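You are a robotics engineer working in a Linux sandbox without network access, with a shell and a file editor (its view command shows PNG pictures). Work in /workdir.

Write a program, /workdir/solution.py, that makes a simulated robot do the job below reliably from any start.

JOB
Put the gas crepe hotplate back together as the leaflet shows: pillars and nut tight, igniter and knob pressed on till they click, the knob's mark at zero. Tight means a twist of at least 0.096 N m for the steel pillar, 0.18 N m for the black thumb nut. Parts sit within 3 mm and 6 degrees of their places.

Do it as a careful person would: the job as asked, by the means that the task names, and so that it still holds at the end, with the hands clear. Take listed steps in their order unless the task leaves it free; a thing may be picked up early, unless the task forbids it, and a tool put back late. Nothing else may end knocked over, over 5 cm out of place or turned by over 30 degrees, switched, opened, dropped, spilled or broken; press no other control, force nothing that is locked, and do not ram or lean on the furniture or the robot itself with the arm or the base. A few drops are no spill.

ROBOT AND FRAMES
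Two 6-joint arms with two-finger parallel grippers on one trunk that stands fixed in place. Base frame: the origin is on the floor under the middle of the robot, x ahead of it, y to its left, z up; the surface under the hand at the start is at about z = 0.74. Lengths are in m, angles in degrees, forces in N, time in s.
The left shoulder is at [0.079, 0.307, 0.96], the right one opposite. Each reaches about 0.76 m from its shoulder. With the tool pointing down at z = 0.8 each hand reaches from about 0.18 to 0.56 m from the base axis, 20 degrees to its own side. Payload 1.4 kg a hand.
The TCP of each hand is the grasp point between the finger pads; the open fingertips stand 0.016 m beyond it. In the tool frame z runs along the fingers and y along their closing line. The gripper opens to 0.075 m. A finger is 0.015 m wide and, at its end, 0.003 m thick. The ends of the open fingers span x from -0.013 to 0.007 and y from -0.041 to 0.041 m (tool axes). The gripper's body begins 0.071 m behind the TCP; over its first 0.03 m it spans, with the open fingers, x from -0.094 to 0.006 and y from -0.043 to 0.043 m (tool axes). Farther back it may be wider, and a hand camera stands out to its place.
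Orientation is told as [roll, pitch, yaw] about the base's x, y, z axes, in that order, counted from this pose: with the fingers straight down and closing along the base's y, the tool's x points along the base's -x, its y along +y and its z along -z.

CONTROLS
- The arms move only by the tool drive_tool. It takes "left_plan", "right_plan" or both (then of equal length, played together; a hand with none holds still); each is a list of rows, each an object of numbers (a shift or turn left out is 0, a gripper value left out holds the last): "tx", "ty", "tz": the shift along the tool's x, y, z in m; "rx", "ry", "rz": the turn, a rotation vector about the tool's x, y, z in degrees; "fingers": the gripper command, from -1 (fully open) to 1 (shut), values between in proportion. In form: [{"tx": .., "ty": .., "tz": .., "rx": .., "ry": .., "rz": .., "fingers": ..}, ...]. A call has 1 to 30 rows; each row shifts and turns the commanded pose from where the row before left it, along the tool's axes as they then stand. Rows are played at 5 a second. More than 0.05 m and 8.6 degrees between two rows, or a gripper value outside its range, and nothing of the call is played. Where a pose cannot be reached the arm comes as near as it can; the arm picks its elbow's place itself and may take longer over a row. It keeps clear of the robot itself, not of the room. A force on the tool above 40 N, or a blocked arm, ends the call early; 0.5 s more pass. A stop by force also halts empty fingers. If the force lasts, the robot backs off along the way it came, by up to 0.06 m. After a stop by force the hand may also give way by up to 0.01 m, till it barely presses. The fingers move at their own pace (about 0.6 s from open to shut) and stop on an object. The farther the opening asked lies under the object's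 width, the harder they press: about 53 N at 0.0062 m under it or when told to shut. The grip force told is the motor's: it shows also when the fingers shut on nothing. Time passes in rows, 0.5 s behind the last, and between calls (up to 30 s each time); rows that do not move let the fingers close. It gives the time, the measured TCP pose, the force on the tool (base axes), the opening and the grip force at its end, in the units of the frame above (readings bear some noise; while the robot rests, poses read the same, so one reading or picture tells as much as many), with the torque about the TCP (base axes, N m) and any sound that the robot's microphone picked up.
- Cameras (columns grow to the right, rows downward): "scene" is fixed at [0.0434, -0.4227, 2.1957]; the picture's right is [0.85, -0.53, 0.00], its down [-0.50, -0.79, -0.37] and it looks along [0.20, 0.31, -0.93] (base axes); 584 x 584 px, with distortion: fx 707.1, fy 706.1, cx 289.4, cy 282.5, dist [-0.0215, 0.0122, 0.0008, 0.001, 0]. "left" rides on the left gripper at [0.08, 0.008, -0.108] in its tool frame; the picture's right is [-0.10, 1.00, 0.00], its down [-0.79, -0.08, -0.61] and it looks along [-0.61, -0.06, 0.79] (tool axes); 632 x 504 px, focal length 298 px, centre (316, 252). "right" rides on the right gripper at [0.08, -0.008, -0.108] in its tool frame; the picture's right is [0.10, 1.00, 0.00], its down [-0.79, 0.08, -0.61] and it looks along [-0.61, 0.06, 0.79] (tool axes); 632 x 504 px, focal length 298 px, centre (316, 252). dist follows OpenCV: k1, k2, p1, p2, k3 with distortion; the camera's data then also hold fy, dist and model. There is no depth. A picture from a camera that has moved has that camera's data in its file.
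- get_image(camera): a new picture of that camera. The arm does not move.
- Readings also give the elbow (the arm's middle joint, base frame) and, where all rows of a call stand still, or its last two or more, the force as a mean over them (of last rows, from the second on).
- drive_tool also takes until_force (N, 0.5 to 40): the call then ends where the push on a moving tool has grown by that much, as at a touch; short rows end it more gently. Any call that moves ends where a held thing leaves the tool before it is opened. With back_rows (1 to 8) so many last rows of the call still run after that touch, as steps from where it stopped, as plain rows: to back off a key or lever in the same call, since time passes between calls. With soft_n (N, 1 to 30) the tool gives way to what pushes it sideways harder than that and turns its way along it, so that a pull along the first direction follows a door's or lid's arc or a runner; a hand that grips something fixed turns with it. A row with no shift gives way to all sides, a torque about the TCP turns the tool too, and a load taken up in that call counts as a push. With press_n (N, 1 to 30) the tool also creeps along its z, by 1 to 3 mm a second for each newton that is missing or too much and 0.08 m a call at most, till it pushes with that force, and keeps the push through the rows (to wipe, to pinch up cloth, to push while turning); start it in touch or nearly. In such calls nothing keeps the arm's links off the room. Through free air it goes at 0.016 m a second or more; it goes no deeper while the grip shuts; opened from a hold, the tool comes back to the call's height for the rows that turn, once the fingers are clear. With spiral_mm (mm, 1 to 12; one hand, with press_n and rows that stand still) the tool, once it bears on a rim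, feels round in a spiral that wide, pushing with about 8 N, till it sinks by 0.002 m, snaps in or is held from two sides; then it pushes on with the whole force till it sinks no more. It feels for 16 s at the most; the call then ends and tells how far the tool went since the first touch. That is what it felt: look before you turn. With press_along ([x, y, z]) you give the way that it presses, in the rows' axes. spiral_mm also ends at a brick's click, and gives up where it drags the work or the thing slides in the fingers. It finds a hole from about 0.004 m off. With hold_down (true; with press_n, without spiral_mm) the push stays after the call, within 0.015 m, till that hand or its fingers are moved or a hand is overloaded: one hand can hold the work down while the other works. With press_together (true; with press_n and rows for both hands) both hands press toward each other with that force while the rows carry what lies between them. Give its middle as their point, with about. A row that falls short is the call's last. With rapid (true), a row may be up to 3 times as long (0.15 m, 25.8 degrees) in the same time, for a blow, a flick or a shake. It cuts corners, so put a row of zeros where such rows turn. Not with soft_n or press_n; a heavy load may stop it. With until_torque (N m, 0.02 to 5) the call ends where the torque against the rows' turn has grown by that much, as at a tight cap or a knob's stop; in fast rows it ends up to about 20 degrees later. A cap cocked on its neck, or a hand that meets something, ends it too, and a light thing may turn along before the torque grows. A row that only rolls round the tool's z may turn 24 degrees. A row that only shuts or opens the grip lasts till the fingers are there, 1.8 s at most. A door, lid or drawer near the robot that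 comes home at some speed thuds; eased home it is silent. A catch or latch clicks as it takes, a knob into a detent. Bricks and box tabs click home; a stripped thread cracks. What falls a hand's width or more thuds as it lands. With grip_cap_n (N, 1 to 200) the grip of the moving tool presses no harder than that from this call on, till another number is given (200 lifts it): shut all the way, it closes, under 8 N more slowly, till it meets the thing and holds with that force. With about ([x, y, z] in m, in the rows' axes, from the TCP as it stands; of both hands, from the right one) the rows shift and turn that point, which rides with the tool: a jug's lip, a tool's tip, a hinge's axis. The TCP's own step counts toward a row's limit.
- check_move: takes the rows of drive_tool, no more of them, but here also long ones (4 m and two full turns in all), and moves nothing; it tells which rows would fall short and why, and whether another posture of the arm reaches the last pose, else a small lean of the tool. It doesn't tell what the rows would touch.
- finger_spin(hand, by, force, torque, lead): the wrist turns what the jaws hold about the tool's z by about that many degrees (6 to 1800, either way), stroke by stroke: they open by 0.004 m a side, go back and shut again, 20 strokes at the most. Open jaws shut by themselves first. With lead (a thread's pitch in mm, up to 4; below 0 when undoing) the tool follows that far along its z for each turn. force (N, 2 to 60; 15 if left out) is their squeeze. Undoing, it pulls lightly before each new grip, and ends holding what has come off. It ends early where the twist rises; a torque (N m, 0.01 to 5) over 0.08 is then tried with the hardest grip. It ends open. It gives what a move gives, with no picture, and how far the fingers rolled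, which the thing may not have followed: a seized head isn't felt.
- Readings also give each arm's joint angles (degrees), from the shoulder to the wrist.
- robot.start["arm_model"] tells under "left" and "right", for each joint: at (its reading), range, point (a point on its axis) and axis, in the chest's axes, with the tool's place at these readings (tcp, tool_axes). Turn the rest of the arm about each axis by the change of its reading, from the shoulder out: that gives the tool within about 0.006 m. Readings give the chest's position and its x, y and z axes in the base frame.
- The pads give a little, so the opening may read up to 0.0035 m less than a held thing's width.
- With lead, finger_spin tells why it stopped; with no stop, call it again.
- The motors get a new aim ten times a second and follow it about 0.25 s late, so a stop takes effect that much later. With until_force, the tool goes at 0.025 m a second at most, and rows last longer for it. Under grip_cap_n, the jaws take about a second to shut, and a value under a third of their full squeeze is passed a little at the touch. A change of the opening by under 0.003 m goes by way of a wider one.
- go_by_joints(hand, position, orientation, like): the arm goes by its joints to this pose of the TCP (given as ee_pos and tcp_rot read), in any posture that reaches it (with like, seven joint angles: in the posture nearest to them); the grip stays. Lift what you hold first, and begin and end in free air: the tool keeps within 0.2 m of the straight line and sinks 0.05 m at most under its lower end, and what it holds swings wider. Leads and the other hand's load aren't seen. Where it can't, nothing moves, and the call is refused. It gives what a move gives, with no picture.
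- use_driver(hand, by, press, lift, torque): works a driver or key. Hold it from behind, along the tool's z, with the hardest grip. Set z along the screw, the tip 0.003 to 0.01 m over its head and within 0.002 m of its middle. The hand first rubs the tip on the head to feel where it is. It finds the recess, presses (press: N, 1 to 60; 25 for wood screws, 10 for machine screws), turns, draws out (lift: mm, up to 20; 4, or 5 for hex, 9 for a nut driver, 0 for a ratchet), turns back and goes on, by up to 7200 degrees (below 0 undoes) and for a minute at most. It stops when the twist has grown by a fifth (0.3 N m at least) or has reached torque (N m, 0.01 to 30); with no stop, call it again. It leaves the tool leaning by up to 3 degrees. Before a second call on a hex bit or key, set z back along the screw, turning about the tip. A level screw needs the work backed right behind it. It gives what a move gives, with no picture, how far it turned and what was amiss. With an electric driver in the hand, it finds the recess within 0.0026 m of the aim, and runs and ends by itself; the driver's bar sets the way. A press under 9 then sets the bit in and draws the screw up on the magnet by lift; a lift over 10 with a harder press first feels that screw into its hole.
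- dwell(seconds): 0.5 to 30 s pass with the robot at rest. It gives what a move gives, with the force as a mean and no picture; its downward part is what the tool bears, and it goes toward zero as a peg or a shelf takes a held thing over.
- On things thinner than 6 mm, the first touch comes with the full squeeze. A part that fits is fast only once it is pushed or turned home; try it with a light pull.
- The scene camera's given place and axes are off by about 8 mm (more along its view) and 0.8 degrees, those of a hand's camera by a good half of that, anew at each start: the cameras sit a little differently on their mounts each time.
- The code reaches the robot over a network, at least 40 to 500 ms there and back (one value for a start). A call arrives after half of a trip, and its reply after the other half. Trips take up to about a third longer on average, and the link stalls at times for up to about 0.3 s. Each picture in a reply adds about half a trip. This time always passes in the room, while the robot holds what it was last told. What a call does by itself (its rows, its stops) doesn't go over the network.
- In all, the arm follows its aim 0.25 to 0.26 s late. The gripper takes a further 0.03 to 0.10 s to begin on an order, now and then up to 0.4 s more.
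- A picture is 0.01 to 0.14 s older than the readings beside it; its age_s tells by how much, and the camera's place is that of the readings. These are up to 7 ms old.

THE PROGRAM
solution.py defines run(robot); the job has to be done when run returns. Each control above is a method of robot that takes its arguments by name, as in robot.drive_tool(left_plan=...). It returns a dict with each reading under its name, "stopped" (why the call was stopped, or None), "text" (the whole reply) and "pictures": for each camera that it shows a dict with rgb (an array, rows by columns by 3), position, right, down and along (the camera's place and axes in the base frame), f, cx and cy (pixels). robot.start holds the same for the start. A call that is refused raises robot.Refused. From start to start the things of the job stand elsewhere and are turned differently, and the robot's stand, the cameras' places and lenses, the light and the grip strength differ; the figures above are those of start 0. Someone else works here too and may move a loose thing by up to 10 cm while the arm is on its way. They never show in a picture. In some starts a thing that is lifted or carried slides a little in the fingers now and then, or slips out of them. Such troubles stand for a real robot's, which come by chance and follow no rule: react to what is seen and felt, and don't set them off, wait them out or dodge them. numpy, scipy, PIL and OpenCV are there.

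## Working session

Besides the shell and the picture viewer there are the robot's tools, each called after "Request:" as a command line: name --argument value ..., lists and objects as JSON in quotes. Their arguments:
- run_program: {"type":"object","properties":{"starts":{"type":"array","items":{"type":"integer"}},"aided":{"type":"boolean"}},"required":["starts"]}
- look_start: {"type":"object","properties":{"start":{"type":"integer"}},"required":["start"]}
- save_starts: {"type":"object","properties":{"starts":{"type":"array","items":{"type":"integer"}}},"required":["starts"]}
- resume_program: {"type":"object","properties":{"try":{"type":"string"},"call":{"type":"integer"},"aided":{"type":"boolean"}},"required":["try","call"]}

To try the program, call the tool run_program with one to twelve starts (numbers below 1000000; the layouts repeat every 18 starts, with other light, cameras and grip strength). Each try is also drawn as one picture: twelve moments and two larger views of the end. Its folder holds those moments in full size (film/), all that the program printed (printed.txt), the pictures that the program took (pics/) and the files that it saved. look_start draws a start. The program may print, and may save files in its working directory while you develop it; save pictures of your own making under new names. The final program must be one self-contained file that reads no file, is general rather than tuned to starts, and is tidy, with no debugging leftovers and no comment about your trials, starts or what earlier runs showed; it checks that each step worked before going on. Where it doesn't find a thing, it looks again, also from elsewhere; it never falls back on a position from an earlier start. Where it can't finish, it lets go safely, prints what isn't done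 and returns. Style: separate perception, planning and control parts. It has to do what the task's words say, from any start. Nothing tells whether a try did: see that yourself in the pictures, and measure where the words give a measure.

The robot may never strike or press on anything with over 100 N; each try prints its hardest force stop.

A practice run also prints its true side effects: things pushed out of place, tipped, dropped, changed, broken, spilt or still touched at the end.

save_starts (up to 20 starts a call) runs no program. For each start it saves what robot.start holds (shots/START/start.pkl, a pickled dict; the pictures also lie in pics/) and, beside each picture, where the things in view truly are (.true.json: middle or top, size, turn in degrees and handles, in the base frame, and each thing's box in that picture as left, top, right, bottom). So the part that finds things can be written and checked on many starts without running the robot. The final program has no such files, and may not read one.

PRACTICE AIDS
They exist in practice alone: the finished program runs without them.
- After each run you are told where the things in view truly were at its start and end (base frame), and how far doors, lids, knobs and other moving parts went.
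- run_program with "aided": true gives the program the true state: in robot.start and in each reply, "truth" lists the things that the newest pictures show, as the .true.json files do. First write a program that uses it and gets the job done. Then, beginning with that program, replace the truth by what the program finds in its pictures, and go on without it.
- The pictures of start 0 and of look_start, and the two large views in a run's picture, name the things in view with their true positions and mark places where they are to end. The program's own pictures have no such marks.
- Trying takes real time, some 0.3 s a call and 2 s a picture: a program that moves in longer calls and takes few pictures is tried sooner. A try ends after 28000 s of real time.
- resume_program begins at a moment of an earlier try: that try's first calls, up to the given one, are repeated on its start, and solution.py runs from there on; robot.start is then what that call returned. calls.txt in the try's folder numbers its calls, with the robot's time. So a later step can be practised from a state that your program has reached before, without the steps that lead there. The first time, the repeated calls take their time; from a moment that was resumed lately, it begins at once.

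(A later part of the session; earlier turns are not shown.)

View /tmp/m247.png

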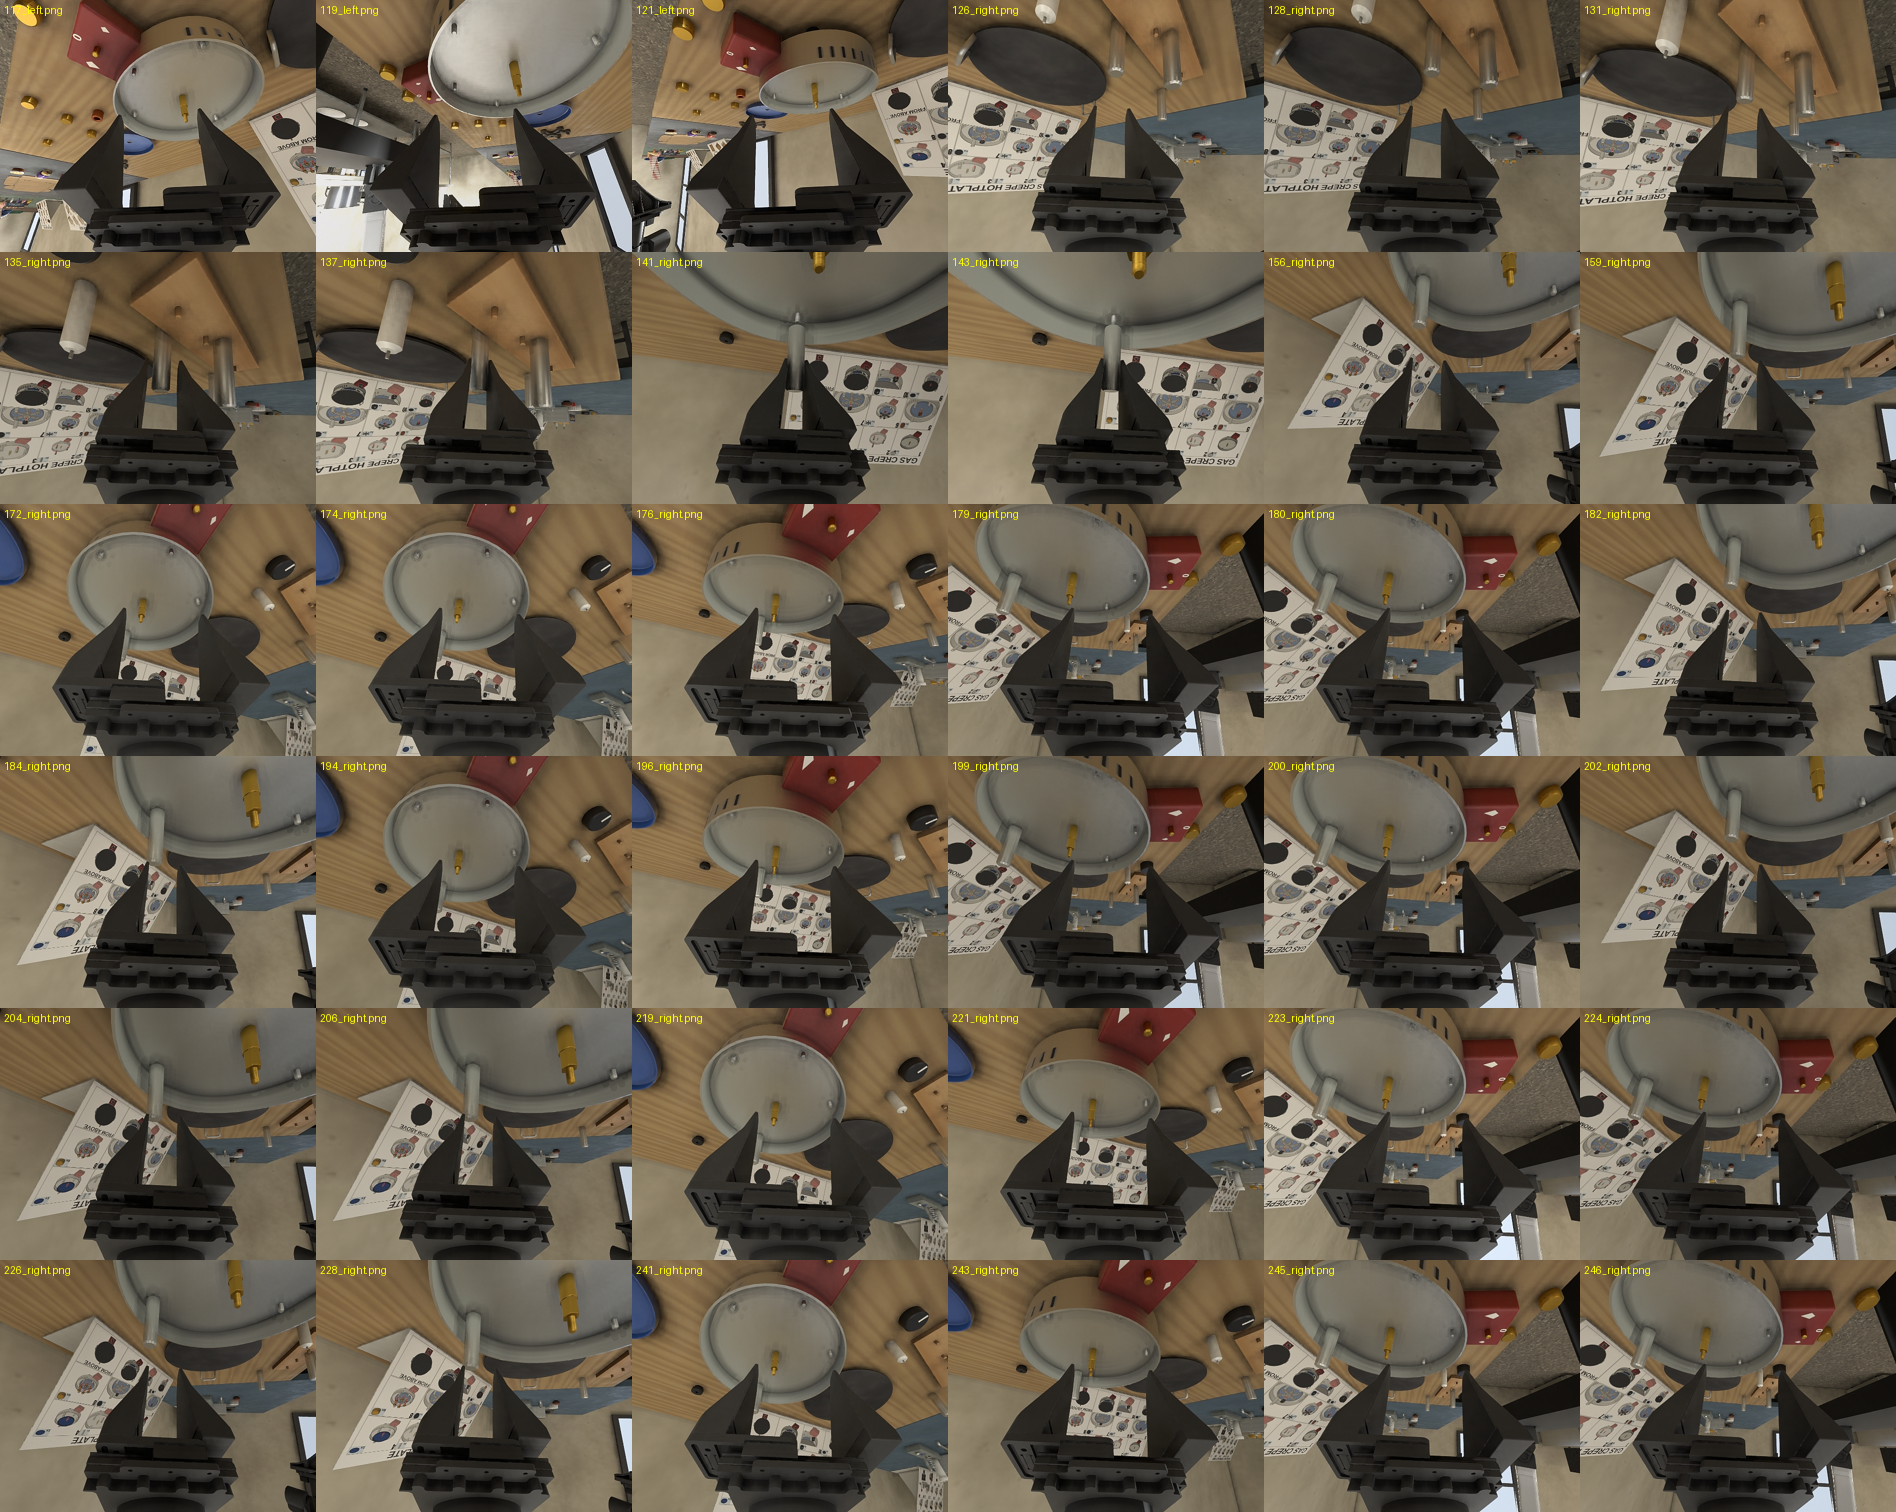

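```bash
cd /workdir; sed -n 2060,2640p solution.py
```

```text
class Hunt:
    """Where a hidden peg may be, given the covariance (square mm) of the aim and the places at which a part did not go on."""

    OFFSETS = np.array([(x, y, 0.0) for x in np.arange(-7, 7.1, 0.4) for y in np.arange(-7, 7.1, 0.4)]) / 1000

    def __init__(self, covariance):
        offsets = self.OFFSETS[:, :2] * 1000
        self.belief = (1 + (offsets @ np.linalg.inv(covariance) * offsets).sum(1) / 3) ** -2.5

    def nearness(self, offset):
        return np.exp(-(np.linalg.norm(self.OFFSETS - offset, axis=1) / 0.0011) ** 3)

    def next_after(self, miss):
        self.belief *= 1 - 0.85 * self.nearness(miss)
        return max(self.OFFSETS, key=lambda offset: self.belief @ self.nearness(offset))


# ======================================================================================
# Control: moving the arms
# ======================================================================================

ROW_SHIFT, ROW_TURN, ROW_JOINT, ROWS_PER_CALL = 0.045, 8.4, 10.0, 30
ROW_KEYS = ("tx", "ty", "tz", "rx", "ry", "rz")
STIFFNESS = np.radians([80.0, 80.0, 80.0, 10.0, 10.0, 10.0])
DITHER = np.array([0.3, 0.8, -0.7, 0.6, 0.6, 0.5])


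class Setback(Exception):
    """A step did not work out; it may be tried again."""


class Short(Setback):
    """An arm did not get as far as it was told to."""


class Blocked(Setback):
    """No free way was found, and nothing has moved."""


class Missing(Setback):
    """A long search did not turn up a part that can be reached."""


def fingers_for(opening):
    return float(np.clip(1 - 2 * opening / MAX_OPENING, -1, 1))


def strain(hand, q, force, point):
    """How far beyond q the joints must aim to exert a force at a point (tool frame), in degrees."""
    here = forward(hand, q).apply(point)
    levers = np.array([forward(hand, q + d).apply(point) - here for d in np.eye(6) * 0.01]) / math.radians(0.01)
    return levers @ force / STIFFNESS


class Arm:
    """One arm. All poses given to it and told by it are true ones, corrected by the calibration.

    The joints stick within a few tenths of a degree of their aim. A fading dither leaves them in
    the middle of that play, where the readings also tell where the aim is."""

    def __init__(self, robot, hand, calibration):
        self.robot, self.hand, self.calibration = robot, hand, calibration
        self.load, self.drift, self.sounds = None, Pose(), ""
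        camera = View(robot.start["pictures"][hand], hand, 0.0).camera
        offset = camera.p - (read_pose(robot.start, hand) @ MOUNT[hand]).p
        self.advance = offset @ camera.R[:, 2]
        self.bias = offset - self.advance * camera.R[:, 2]
        self.absorb(robot.start)
        self.aim = self.q

    def absorb(self, reply):
        self.q = inverse(self.hand, read_pose(reply, self.hand).shifted(self.bias))
        self.opening, self.squeezing = reply[self.hand + "_width"], reply[self.hand + "_gripper_force"] > 5
        self.sounds += str(reply.get("heard", ""))
        return reply

    @property
    def linkage(self):
        return self.calibration.linkage(self.hand, self.drift)

    @property
    def pose(self):
        return self.linkage.pose(self.q)

    def rows(self, joints, shift=ROW_SHIFT, turn=ROW_TURN):
        """Rows that lead the aim through these joint angles; the aim is taken to follow them."""
        rows = []
        for goal in map(self.linkage.clamped, joints):
            for count in itertools.count(1 + int(np.abs(goal - self.aim).max() / ROW_JOINT)):
                chain = [forward(self.hand, self.aim + (goal - self.aim) * k / count) for k in range(count + 1)]
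                steps = [a.inv() @ b for a, b in zip(chain, chain[1:])]
                if all(length(step.p) <= shift and length(vec_of(step.R)) <= turn for step in steps):
                    break
            rows += [dict(zip(ROW_KEYS, map(float, np.r_[step.p, vec_of(step.R)]))) for step in steps]
            self.aim = goal
        return rows

    def play(self, rows, **options):
        for first in range(0, len(rows), ROWS_PER_CALL):
            try:
                reply = self.absorb(self.robot.drive_tool(**{self.hand + "_plan": rows[first:first + ROWS_PER_CALL]}, **options))
            except self.robot.Refused as refusal:
                reply = {"stopped": str(refusal)}
            short = [reply[key] for key in reply if "out of reach" in key]
            if reply["stopped"] or short:
                ends = JOINT_RANGE[range(6), np.argmin(np.abs(JOINT_RANGE.T - self.q), 0)]
                self.aim = np.where([f"joint {k + 1} at its end" in str(short) and abs(ends[k] - self.q[k]) < 15 for k in range(6)], ends, self.q)
                raise (Setback if reply["stopped"] else Short)(f"the {self.hand} arm stopped: {reply['stopped'] or short[0]}")

    def joints(self, poses):
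        linkage = self.linkage
        return [self.loaded(linkage.joints(pose)) for pose in poses]

    def loaded(self, q):
        return q if self.load is None else q + strain(self.hand, q, *self.load)

    def move(self, *poses, opening=None, shift=ROW_SHIFT, turn=ROW_TURN, rest=0, **options):
        """Moves through these poses. Before a rest it slows down, so that the arm is not left swinging."""
        joints = self.joints(poses)
        if rest:
            last = joints[-1] - [self.aim, *joints][-2]
            joints[-1:] = [joints[-1] - last * share * 4 / max(np.abs(last).max(), 4) for share in (1.0, 0.35, 0.0)]
        rows = self.rows(joints, shift, turn) + [{} for _ in range(rest)]
        if opening is not None:
            rows[0]["fingers"] = fingers_for(opening)
        self.play(rows, **options)

    @staticmethod
    def steadiness(q):
        """The nearer the elbow is to straight, the less sure are its readings, and the sooner a shake reads as a force."""
        return np.clip((q[2] - FOREARM_BEND) / 34, 0.3, 1)

    def dither(self, q):
        return DITHER * [1, self.steadiness(q), self.steadiness(q), 1, 1, 1]

    def settle(self, *poses, within=0.9, tries=3, shake=1.0, opening=None, **pace):
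        """Moves in free air through these poses and brings the tool exactly to the last."""
        joints = self.joints(poses)
        for attempt in range(tries):
            dither = self.dither(joints[-1]) * shake
            fading = [joints[-1] + dither * size * (-1) ** k for k, size in enumerate(np.linspace(1, 0.25, 8))]
            rows = self.rows(joints, **pace) + self.rows(fading + joints[-1:])
            if opening is not None:
                rows[0]["fingers"], opening = fingers_for(opening), None
            self.play(rows)
            self.aim, joints = self.aim + (self.loaded(self.q) - self.aim) * (0.6 if attempt else 0.9), joints[-1:]
            if length(poses[-1].minus(self.pose) * [1, 1, 0.4, 1, 1, 0.5]) < within:
                break

    def creep(self, *poses, shake=0.6, rest=0, **options):
        """A slow move through close poses; a steady dither keeps the joints from sticking."""
        joints = self.joints(poses)
        shaken = [q + self.dither(q) * shake * (-1) ** k for k, q in enumerate(joints)]
        self.play(self.rows(shaken + joints[-1:]) + [{} for _ in range(rest)], **options)

    def turn(self, *poses, torque):
        """Turns what the fingers hold through these poses. Tells whether it resisted with this torque."""
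        try:
            self.move(*poses, until_torque=torque)
        except Setback as stop:
            if self.opening < 0.003 or not any(words in str(stop) for words in ("torque grew", "left the tool")):
                raise
            return True
        return False

    def regrip(self, *poses, opening, force):
        """Opens the fingers, moves through these poses and shuts them again."""
        self.play([{"fingers": fingers_for(opening)}] + self.rows(self.joints(poses)) + [{}, {}, {"fingers": 1.0}], grip_cap_n=force)


    def relax(self):
        """Takes all strain off the tool where it is."""
        self.load = None
        self.play(self.rows([self.q], shift=0.004))

    def grip(self, force):
        with contextlib.suppress(Short):
            self.play([{"fingers": 1.0}], grip_cap_n=force)

    def open(self, opening):
        with contextlib.suppress(Short):
            self.play([{"fingers": fingers_for(opening)}])

    def picture(self):
        """A picture taken at rest. The camera's stated place also shows the small bias that the readings have."""
        earlier = np.full(3, math.inf)
        for retakes_left in (2, 1, 0):
            reply = self.robot.get_image(camera=self.hand)
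            self.sounds += str(reply.get("heard", ""))
            view = View(reply["pictures"][self.hand], self.hand, self.opening, self.advance)
            shift = forward(self.hand, view.q).p - forward(self.hand, self.q).p
            repeated = length(shift - earlier) < 0.0004
            if repeated or (length(shift) < 0.0015 and np.abs(view.q - self.q).max() * self.steadiness(self.q) < 0.5):
                self.bias = self.bias + (0.6 if repeated else 0.3) * shift
                break
            earlier = shift
            if retakes_left:
                self.play([{}])
        self.q = view.q
        self.calibration.place_view(view)
        view.camera = self.drift @ view.camera
        return view


# ======================================================================================
# Control: the work bench, its calibration and the survey of the table
# ======================================================================================

# Points that the survey looks at, in the body's frame; y is counted toward the looking hand's side.
SURVEY = [(-0.2, 0.06), (-0.21, 0.2), (-0.23, 0.33), (-0.23, 0.46), (-0.17, 0.52), (-0.13, 0.42), (-0.14, 0.28),
          (0.04, 0.46), (0.2, 0.36), (0.1, 0.24), (0.2, 0.1)]
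INVENTORY = [LEAFLET, PLATE, SHIELD, BURNER, BOARD, SLEEVE, KNOB, NUT, IGNITER] + [PILLAR] * 3 + [CAP] * 6
SURE_MERIT = 0.4


class Bench:
    """The robot with all that it knows of the table."""

    def __init__(self, robot):
        self.robot, self.calibration = robot, Calibration()
        self.arms = {hand: Arm(robot, hand, self.calibration) for hand in HANDS}
        self.things, self.shunned, self.wood, self.border, self.busy = [], [], {}, None, None
        self.guards, self.body_checked = [], False

    @property
    def table(self):
        return self.calibration.table

    @property
    def arm(self):
        """The arm that is at work."""
        return self.arms[self.busy]

    @property
    def linkages(self):
        return {hand: self.calibration.linkage(hand) for hand in HANDS}

    @property
    def space(self):
        known = self.calibration.body_slot is not None
        return Space(self.table, self.things + self.guards + ([Thing(BODY, self.calibration.body)] if known else []), self.shunned)

    def take_arm(self, hand):
        """The arm to work with; the other one goes to rest first."""
        if self.busy != hand:
            self.park(OTHER[hand])
            self.busy = hand
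        return self.arms[hand]

    def park(self, hand):
        arm, self.busy = self.arms[hand], hand
        try:
            self.travel(arm, rest_pose(hand))
        except (Short, Blocked):
            self.travel(arm, Pose([0.36, 0.3 * SIDE[hand], 0.98], TOOL_DOWN))
            self.travel(arm, rest_pose(hand))

    def path(self, arm, goal, opening=0.0, grasp=None):
        """A free way for the hand, and what it holds, from where it is to the goal."""
        arm.drift = Pose()
        balls, space = gripper_balls(max(arm.opening, opening)), self.space
        if grasp:
            balls, space = np.r_[balls, load_balls(grasp.thing.kind, grasp.in_tool)], space.without(grasp.thing)
        way = plan_path(arm.linkage, arm.pose, within_reach(arm.linkage, goal), space, balls)
        if way is None:
            raise Blocked(f"the {arm.hand} hand has no free way")
        return way

    def travel(self, arm, goal, opening=None, **options):
        arm.move(*self.path(arm, goal, opening or 0.0), opening=opening, **options)

    def sight(self, arm, view, held=None, slack=0.0, learn=False):
        """Matches a view with the body, which makes the arm's moves nearby exact. Tells whether it did."""
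        clear = view.clear.copy()
        for thing in self.things:
            if thing is held or (thing.pose.p[2] > self.table + 0.03 and thing.kind is not SHIELD):
                thing.blot_out(view)
        matched = self.calibration.sight_body(view, learn, slack) or self.calibration.sight_body(view, False, slack, 4.0)
        if matched:
            arm.drift = view.camera @ (self.calibration.linkage(arm.hand).pose(view.q) @ view.mount).inv()
        view.clear = clear
        return matched

    def neighbours(self, thing):
        """The things that may hide a part of this one."""
        return [other for other in self.space.things if other is not thing
                and length((other.middle - thing.middle)[:2]) < thing.kind.radius + other.kind.radius + 0.08]

    def surroundings(self, thing, view):
        """The neighbours of a thing; those that look like it are blotted out of the view."""
        others = self.neighbours(thing)
        for other in others:
            if other.kind is thing.kind:
                other.blot_out(view)
        return others

    def seated(self, kind):
        return next((thing for thing in self.things if thing.kind is kind and thing.seat is not None), None)

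    def look_at(self, hand, target, distance, earlier=None, **wishes):
        """A picture of the target, from another side than the earlier poses, to which it adds its own."""
        earlier = [] if earlier is None else earlier
        pose = plan_look(self.calibration.linkage(hand), target, distance, self.space, earlier, **wishes)
        if pose is None:
            return None
        arm = self.take_arm(hand)
        earlier.append(pose)
        try:
            self.travel(arm, pose, opening=MAX_OPENING, rest=2)
        except Short:
            arm.play([{"fingers": -1.0}, {}])
        except Blocked:
            return None
        return arm.picture()

    @contextlib.contextmanager
    def lookout(self):
        """Lends the idle arm, posted where it sees the body past the busy hand, or None if there is no such place."""
        busy, idle, body = self.busy, OTHER[self.busy], self.calibration.body
        self.guards, self.busy = hand_guards(busy, self.arm.pose), idle
        try:
            try:
                view = self.look_at(idle, body.apply([-0.08, 0.0, 0.07]), 0.26, floor=0.15, side=body.R @ [-0.6, 0.45 * SIDE[idle], 1.0])
                yield self.arms[idle] if view else None
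            finally:
                self.park(idle)
        finally:
            self.guards, self.busy = [], busy

    def spot_body(self, views):
        for x, y in ((0.45, 0.05), (0.45, -0.1), (0.6, 0.2), (0.6, -0.2), (0.35, 0.3), (0.35, -0.3), (0.65, 0.0)):
            body = find_body(views, self.table)
            if body is not None:
                return body
            view = self.look_at("left" if y > 0 else "right", np.array([x, y, self.table]), 0.36, floor=0.18)
            views = [view] if view else []
        raise Setback("the hotplate's body was not found")

    def calibrate(self, hand, rough):
        """Views of the body from several sides tell the arm's errors and the body's place."""
        calibration, poses, views = self.calibration, [], []
        for count in (5, 2, 2):
            fresh = [self.look_at(hand, rough.apply([-0.03, 0.0, 0.05]), 0.24, poses, steep=0.3, floor=0.15) for _ in range(count)]
            fresh = [view for view in fresh if view]
            if fresh and not views:
                calibration.learn_mount(fresh)
            if not self.wood:
                calibration.put_body(find_body(fresh[:2], self.table) or rough, 15, 6)
            views += fresh
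            if calibration.learn_views(views):
                return views
        raise Setback(f"the {hand} camera could not be matched with the hotplate's body")

    def sweep(self, hand, shift=0.0):
        """Pictures of this hand's half of the table."""
        poses = []
        targets = [self.calibration.body.apply([x + shift, (y - shift) * SIDE[hand], 0.0]) for x, y in SURVEY]
        views = [self.look_at(hand, target, 0.28, poses, steep=2.0, floor=0.15) for target in targets]
        return [view for view in views if view]

    def chart(self, views, middle, reach, known, make=Chart):
        for view in views:
            dye(self.calibration.place_view(view), self.wood[view.hand])
        return make(views, self.table, middle, np.array(reach), [Thing(BODY, self.calibration.body), *known], self.border)

    def survey(self):
        """Calibrates both arms and finds all things; it looks again at what is doubtful or missing."""
        self.calibration.reset()
        self.things, self.wood, self.border = [], {}, None
        rough, views = self.spot_body([arm.picture() for arm in self.arms.values()]), []
        for hand in HANDS:
            fresh = self.calibrate(hand, rough)
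            rough = self.calibration.body
            fresh += self.sweep(hand)
            self.wood[hand] = wood_tint(fresh)
            views += fresh
        for shift in (0.04, -0.03, None):
            chart = self.chart(views, rough.p, (0.36, 0.66), [])
            self.things, self.border = chart.find(INVENTORY), chart.border
            doubtful = [thing for thing in self.things if thing.merit < SURE_MERIT and isinstance(thing.kind, Turned)]
            if shift is None or (len(self.things) == len(INVENTORY) and not doubtful):
                break
            for thing in sorted(doubtful, key=lambda thing: thing.middle[1]):
                views += self.close_views(thing.middle, 2)
            if len(self.things) < len(INVENTORY):
                views += [view for hand in HANDS for view in self.sweep(hand, shift)]
        for thing in self.things:
            if thing.pose.lies:
                self.examine(thing)

    def close_views(self, point, count, distance=0.22, floor=0.1):
        hand, poses = nearest_hand(point), []
        return [view for view in (self.look_at(hand, point, distance, poses, floor=floor) for _ in range(count)) if view]

    def examine(self, thing):
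        """Looks at a part that may have fallen from several sides, to learn just how it rests."""
        along = unit(thing.pose.R[:, 2] * [1, 1, 0]) if thing.pose.lies else bearing(0)
        sides = [UP + along, UP * 2 + np.cross(UP, along), UP - along, UP * 2 - np.cross(UP, along)]
        views = [self.look_at(nearest_hand(thing.middle), thing.middle, 0.2, floor=0.04, side=side) for side in sides]
        if any(views):
            thing.pose = orient_thing(thing, [view for view in views if view], self.neighbours(thing)).pose

    def locate_body(self, hand, shift=3.0, turn=2.0):
        """Measures the body's place anew; it has likely moved by no more than shift mm and turn degrees."""
        calibration, earlier, fitted = self.calibration, self.calibration.body_slot, 0
        riders = [(thing, calibration.body.inv() @ thing.pose) for thing in self.things if thing.pose.p[2] > self.table + 0.03]
        calibration.loosen_body(shift, turn)
        for attempt in range(3):
            poses, views, fitted = [], [], 0
            while len(views) - fitted < 3 and fitted < 3:
                views.append(self.look_at(hand, calibration.body.apply([-0.05, 0.0, 0.05]), 0.24, poses, steep=0.3, floor=0.15))
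                fitted += bool(views[-1]) and self.sight(self.arms[hand], views[-1], learn=True)
            if fitted < 2 and attempt < 2:
                calibration.put_body(self.spot_body([view for view in views if view]), 15, 6)
            elif fitted < 2:
                calibration.body_slot = earlier
            for thing, place in riders:
                thing.pose = calibration.body @ place
            if fitted >= 2:
                self.body_checked = True
                return
            hand = nearest_hand(calibration.body.p)
        raise Setback("the hotplate's body is not where it was")

    def search_near(self, kind, spot, views):
        """Looks round a spot for a thing that stands on the table, and then for one that has fallen anyhow."""
        spot, floor = np.r_[spot[:2], self.table], 0.14 if isinstance(kind, Turned) else 0.21
        for reach in (0.13, 0.22):
            views += self.close_views(spot, 3, 0.16 + reach, floor)
            for found in self.chart(views, spot, [reach + kind.radius] * 2, self.things).find([kind]):
                if found.merit > SURE_MERIT + 0.1 * (kind is not PILLAR):
                    return found
        for toward in (90, 170, 190, 270, 0):
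            views += self.close_views(spot + bearing(toward) * (0.06 + kind.radius), 1, 0.28, floor)
        heap = self.chart(views, spot, [0.24 + kind.radius] * 2, self.things, Heap)
        guesses = heap.guesses(kind)
        for _ in range(3):
            if guesses:
                guess, *others = guesses
                guesses = [other for other in others if length(other.middle - guess.middle) > 0.02]
                fresh = self.close_views(guess.middle, 4, 0.2 + kind.radius, floor)
                found, share = fit_fallen(guess, fresh, self.space.things, self.table) if len(fresh) > 1 else (None, 0.0)
                if share > 0.36 and heap.possible(found):
                    return found
        return None

    def find_anew(self, thing):
        self.things.remove(thing)
        return self.search(thing.kind, thing.middle)

    def search(self, kind, spot=None):
        """Looks for a missing thing round the spot where it was last, and then all over the table."""
        views = []
        found = None if spot is None else self.search_near(kind, spot, views)
        for shift in (0.0, 0.04):
            if not found:
                views += [view for hand in HANDS for view in self.sweep(hand, shift)]
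                found = next(iter(self.chart(views, self.calibration.body.p, (0.36, 0.66), self.things).find([kind])), None)
        if not found:
            raise Missing(f"a {kind.name} is not to be found")
        self.things.append(found)
        if found.pose.tilt > 45 or kind in TWO_ENDED:
            self.examine(found)
        return found


# ======================================================================================
# Control: picking up, fitting, pressing and tightening
# ======================================================================================

HOVER = 0.05
WEIGHTS = {PLATE: 7.0, BURNER: 4.0}
SLACK = {PLATE: 2.5, BURNER: 1.5, SHIELD: 0.7}

# For each threaded kind: the least turn (degrees) that it needs, and the twist (N m) that it is given.
THREADS = {PILLAR: (1000, 0.108), NUT: (2000, 0.2)}
THREAD_GRIP, TOUCH, DABS = 42, 2.0, 12

# How a part may shift in the fingers: as they close, when a tall one rides up in them, when it slides, and when it lies still.
CLOSING, RIDING, SLIDING, RESTING = np.array([(1.0, 0.7, 0.5, 1, 2, 1), (1.2, 0.7, 3.5, 1, 1.5, 1), (2.5, 0.7, 6, 1.5, 5, 1.5),
                                              (0.25, 0.25, 0.3, 0.5, 1.0, 0.5)])
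CAMERA_PLAY = (0.55, 0.55, 0.55, 0.16, 0.16, 0.16)

# How far the plate moves toward the hand that holds it as it is laid down, and again as it is let go.
PLATE_CREEP = 0.0006


class Astray(Setback):
    """A thing is not where it was thought to be."""

    def __init__(self, thing):
        super().__init__(f"a {thing.kind.name} is not where it was")
        self.thing = thing


class Grasp:
    """A part in a hand."""

    def __init__(self, arm, leg, track):
        self.arm, self.thing, self.hold, self.yaw, self.track = arm, leg.thing, leg.hold, leg.yaw, track
        seen, meant = arm.pose.inv() @ track.pose, self.hold.at(Pose(), self.yaw)
        self.in_tool = seen.shifted([0.0, -(seen @ meant).p[1], 0.0])
        self.origin, self.sighted, self.pressed, self.slant = self.thing.pose, False, False, 0.0

    @property
    def pose(self):
        return self.arm.pose @ self.in_tool

    @property
    def firm(self):
        return -0.0042 < self.arm.opening - self.hold.width < 0.003

    def tool_for(self, pose):
        return leaned_out(self.arm.hand, pose, self.slant) @ self.in_tool.inv()

    def spare_elbow(self, pose):
        """Lets the part lean a little if the arm would else be all but stretched when it has this pose."""
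        for self.slant in np.linspace(0.0, min(3.5, 0.07 / self.thing.kind.radius), 8):
            if self.arm.linkage.joints(self.tool_for(pose))[2] > LEAST_BEND - 3:
                break

    def height_over(self, goal):
        return self.pose.p[2] - goal.p[2]

    def bear(self, force):
        """From the next move on, the arm carries the part's weight less this force."""
        self.arm.load = (UP * (WEIGHTS.get(self.thing.kind, 0.0) - force), self.in_tool.p)

    def creep(self, goal, heights, **options):
        """Moves the part through these heights over the goal. Returns the height at which it ends."""
        self.arm.creep(*[self.tool_for(goal.raised(height)) for height in heights], **options)
        return self.height_over(goal)

    def press(self, goal, height, force):
        """Bears down on the part where it is. Returns the height at which it ends."""
        self.bear(force)
        self.pressed = True
        try:
            return self.creep(goal, [height] * 4)
        finally:
            self.bear(0.0)

    def refit(self, view, others, spread=RESTING):
        """Measures how the part lies in the fingers; a spread's axes are across, along the closing line, and up.

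        Tells whether the part was well seen."""
        tool, kind = view.camera @ view.mount.inv(), self.thing.kind
        across = unit(np.cross(tool.R[:, 1], UP))
        pivot = Pose(tool.apply([-0.003, 0.0, 0.01]), np.c_[across, tool.R[:, 1], np.cross(across, tool.R[:, 1])])
        before, play = self.track.at(tool @ self.in_tool), [1, 1, 1, 2, 1, 3] if kind in SLACK else 1
        still = before.loosened(spread * play * (2 if kind is SHIELD and spread is CLOSING else 1), pivot).fitted(view, others)
        slide = RIDING if spread is CLOSING and kind in (PILLAR, IGNITER) else SLIDING
        moved = before.loosened(slide * play, pivot).fitted(view, others, (7, 5, 3, 2), 500) if still.share < 0.7 else still
        apart, rise = moved.pixels_from(still, view), (pivot.inv() @ moved.pose).minus(pivot.inv() @ before.pose)[2]
        slid = moved.share > max(still.share + 0.18, 0.45) and moved.agree > still.agree + 4 and apart > 1.5 and (rise < 5 or self.pressed)
        after = moved if slid else still
        if after.share > 0.35:
            self.track, self.in_tool = after, tool.inv() @ after.pose
        self.thing.pose = tool @ self.in_tool
        return after.share > 0.35 or (max(still.share, moved.share) > 0.22 and apart < 2.0)


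class Hands:
    """The skills by which parts are moved and fastened."""

    def __init__(self, bench):
        self.bench, self.grasp, self.focus = bench, None, None

    def watch(self, arm, thing, track=None):
        """Fits a thing in a new picture, going on from its track unless it has been moved. Returns the new track."""
        bench, view = self.bench, arm.picture()
        if thing.seat is not None and bench.sight(arm, view):
            return Track(thing.kind, thing.pose).loosened(CAMERA_PLAY)
        others, sag = bench.surroundings(thing, view), np.interp(reach_to(thing.pose.p), (0.5, 0.7), (1.5, 3.5))
        sway, spin = (1.5, 10) if thing.pose.tilt > 2 else (0.6, 4)
        spread = (6, 6, sag, sway, sway, spin) if thing.seat is None else (2, 2, 1, 0.5, 0.5, 2)
        after = track and track.loosened(CAMERA_PLAY, arm.pose).fitted(view, others)
        if not after or after.share < 0.55:
            anew = Track(thing.kind, thing.pose).loosened(spread).fitted(view, others, (9, 5, 3, 2), 500)
            after = anew if not after or (anew.share > after.share + 0.2 and anew.agree > after.agree + 4) else after
```

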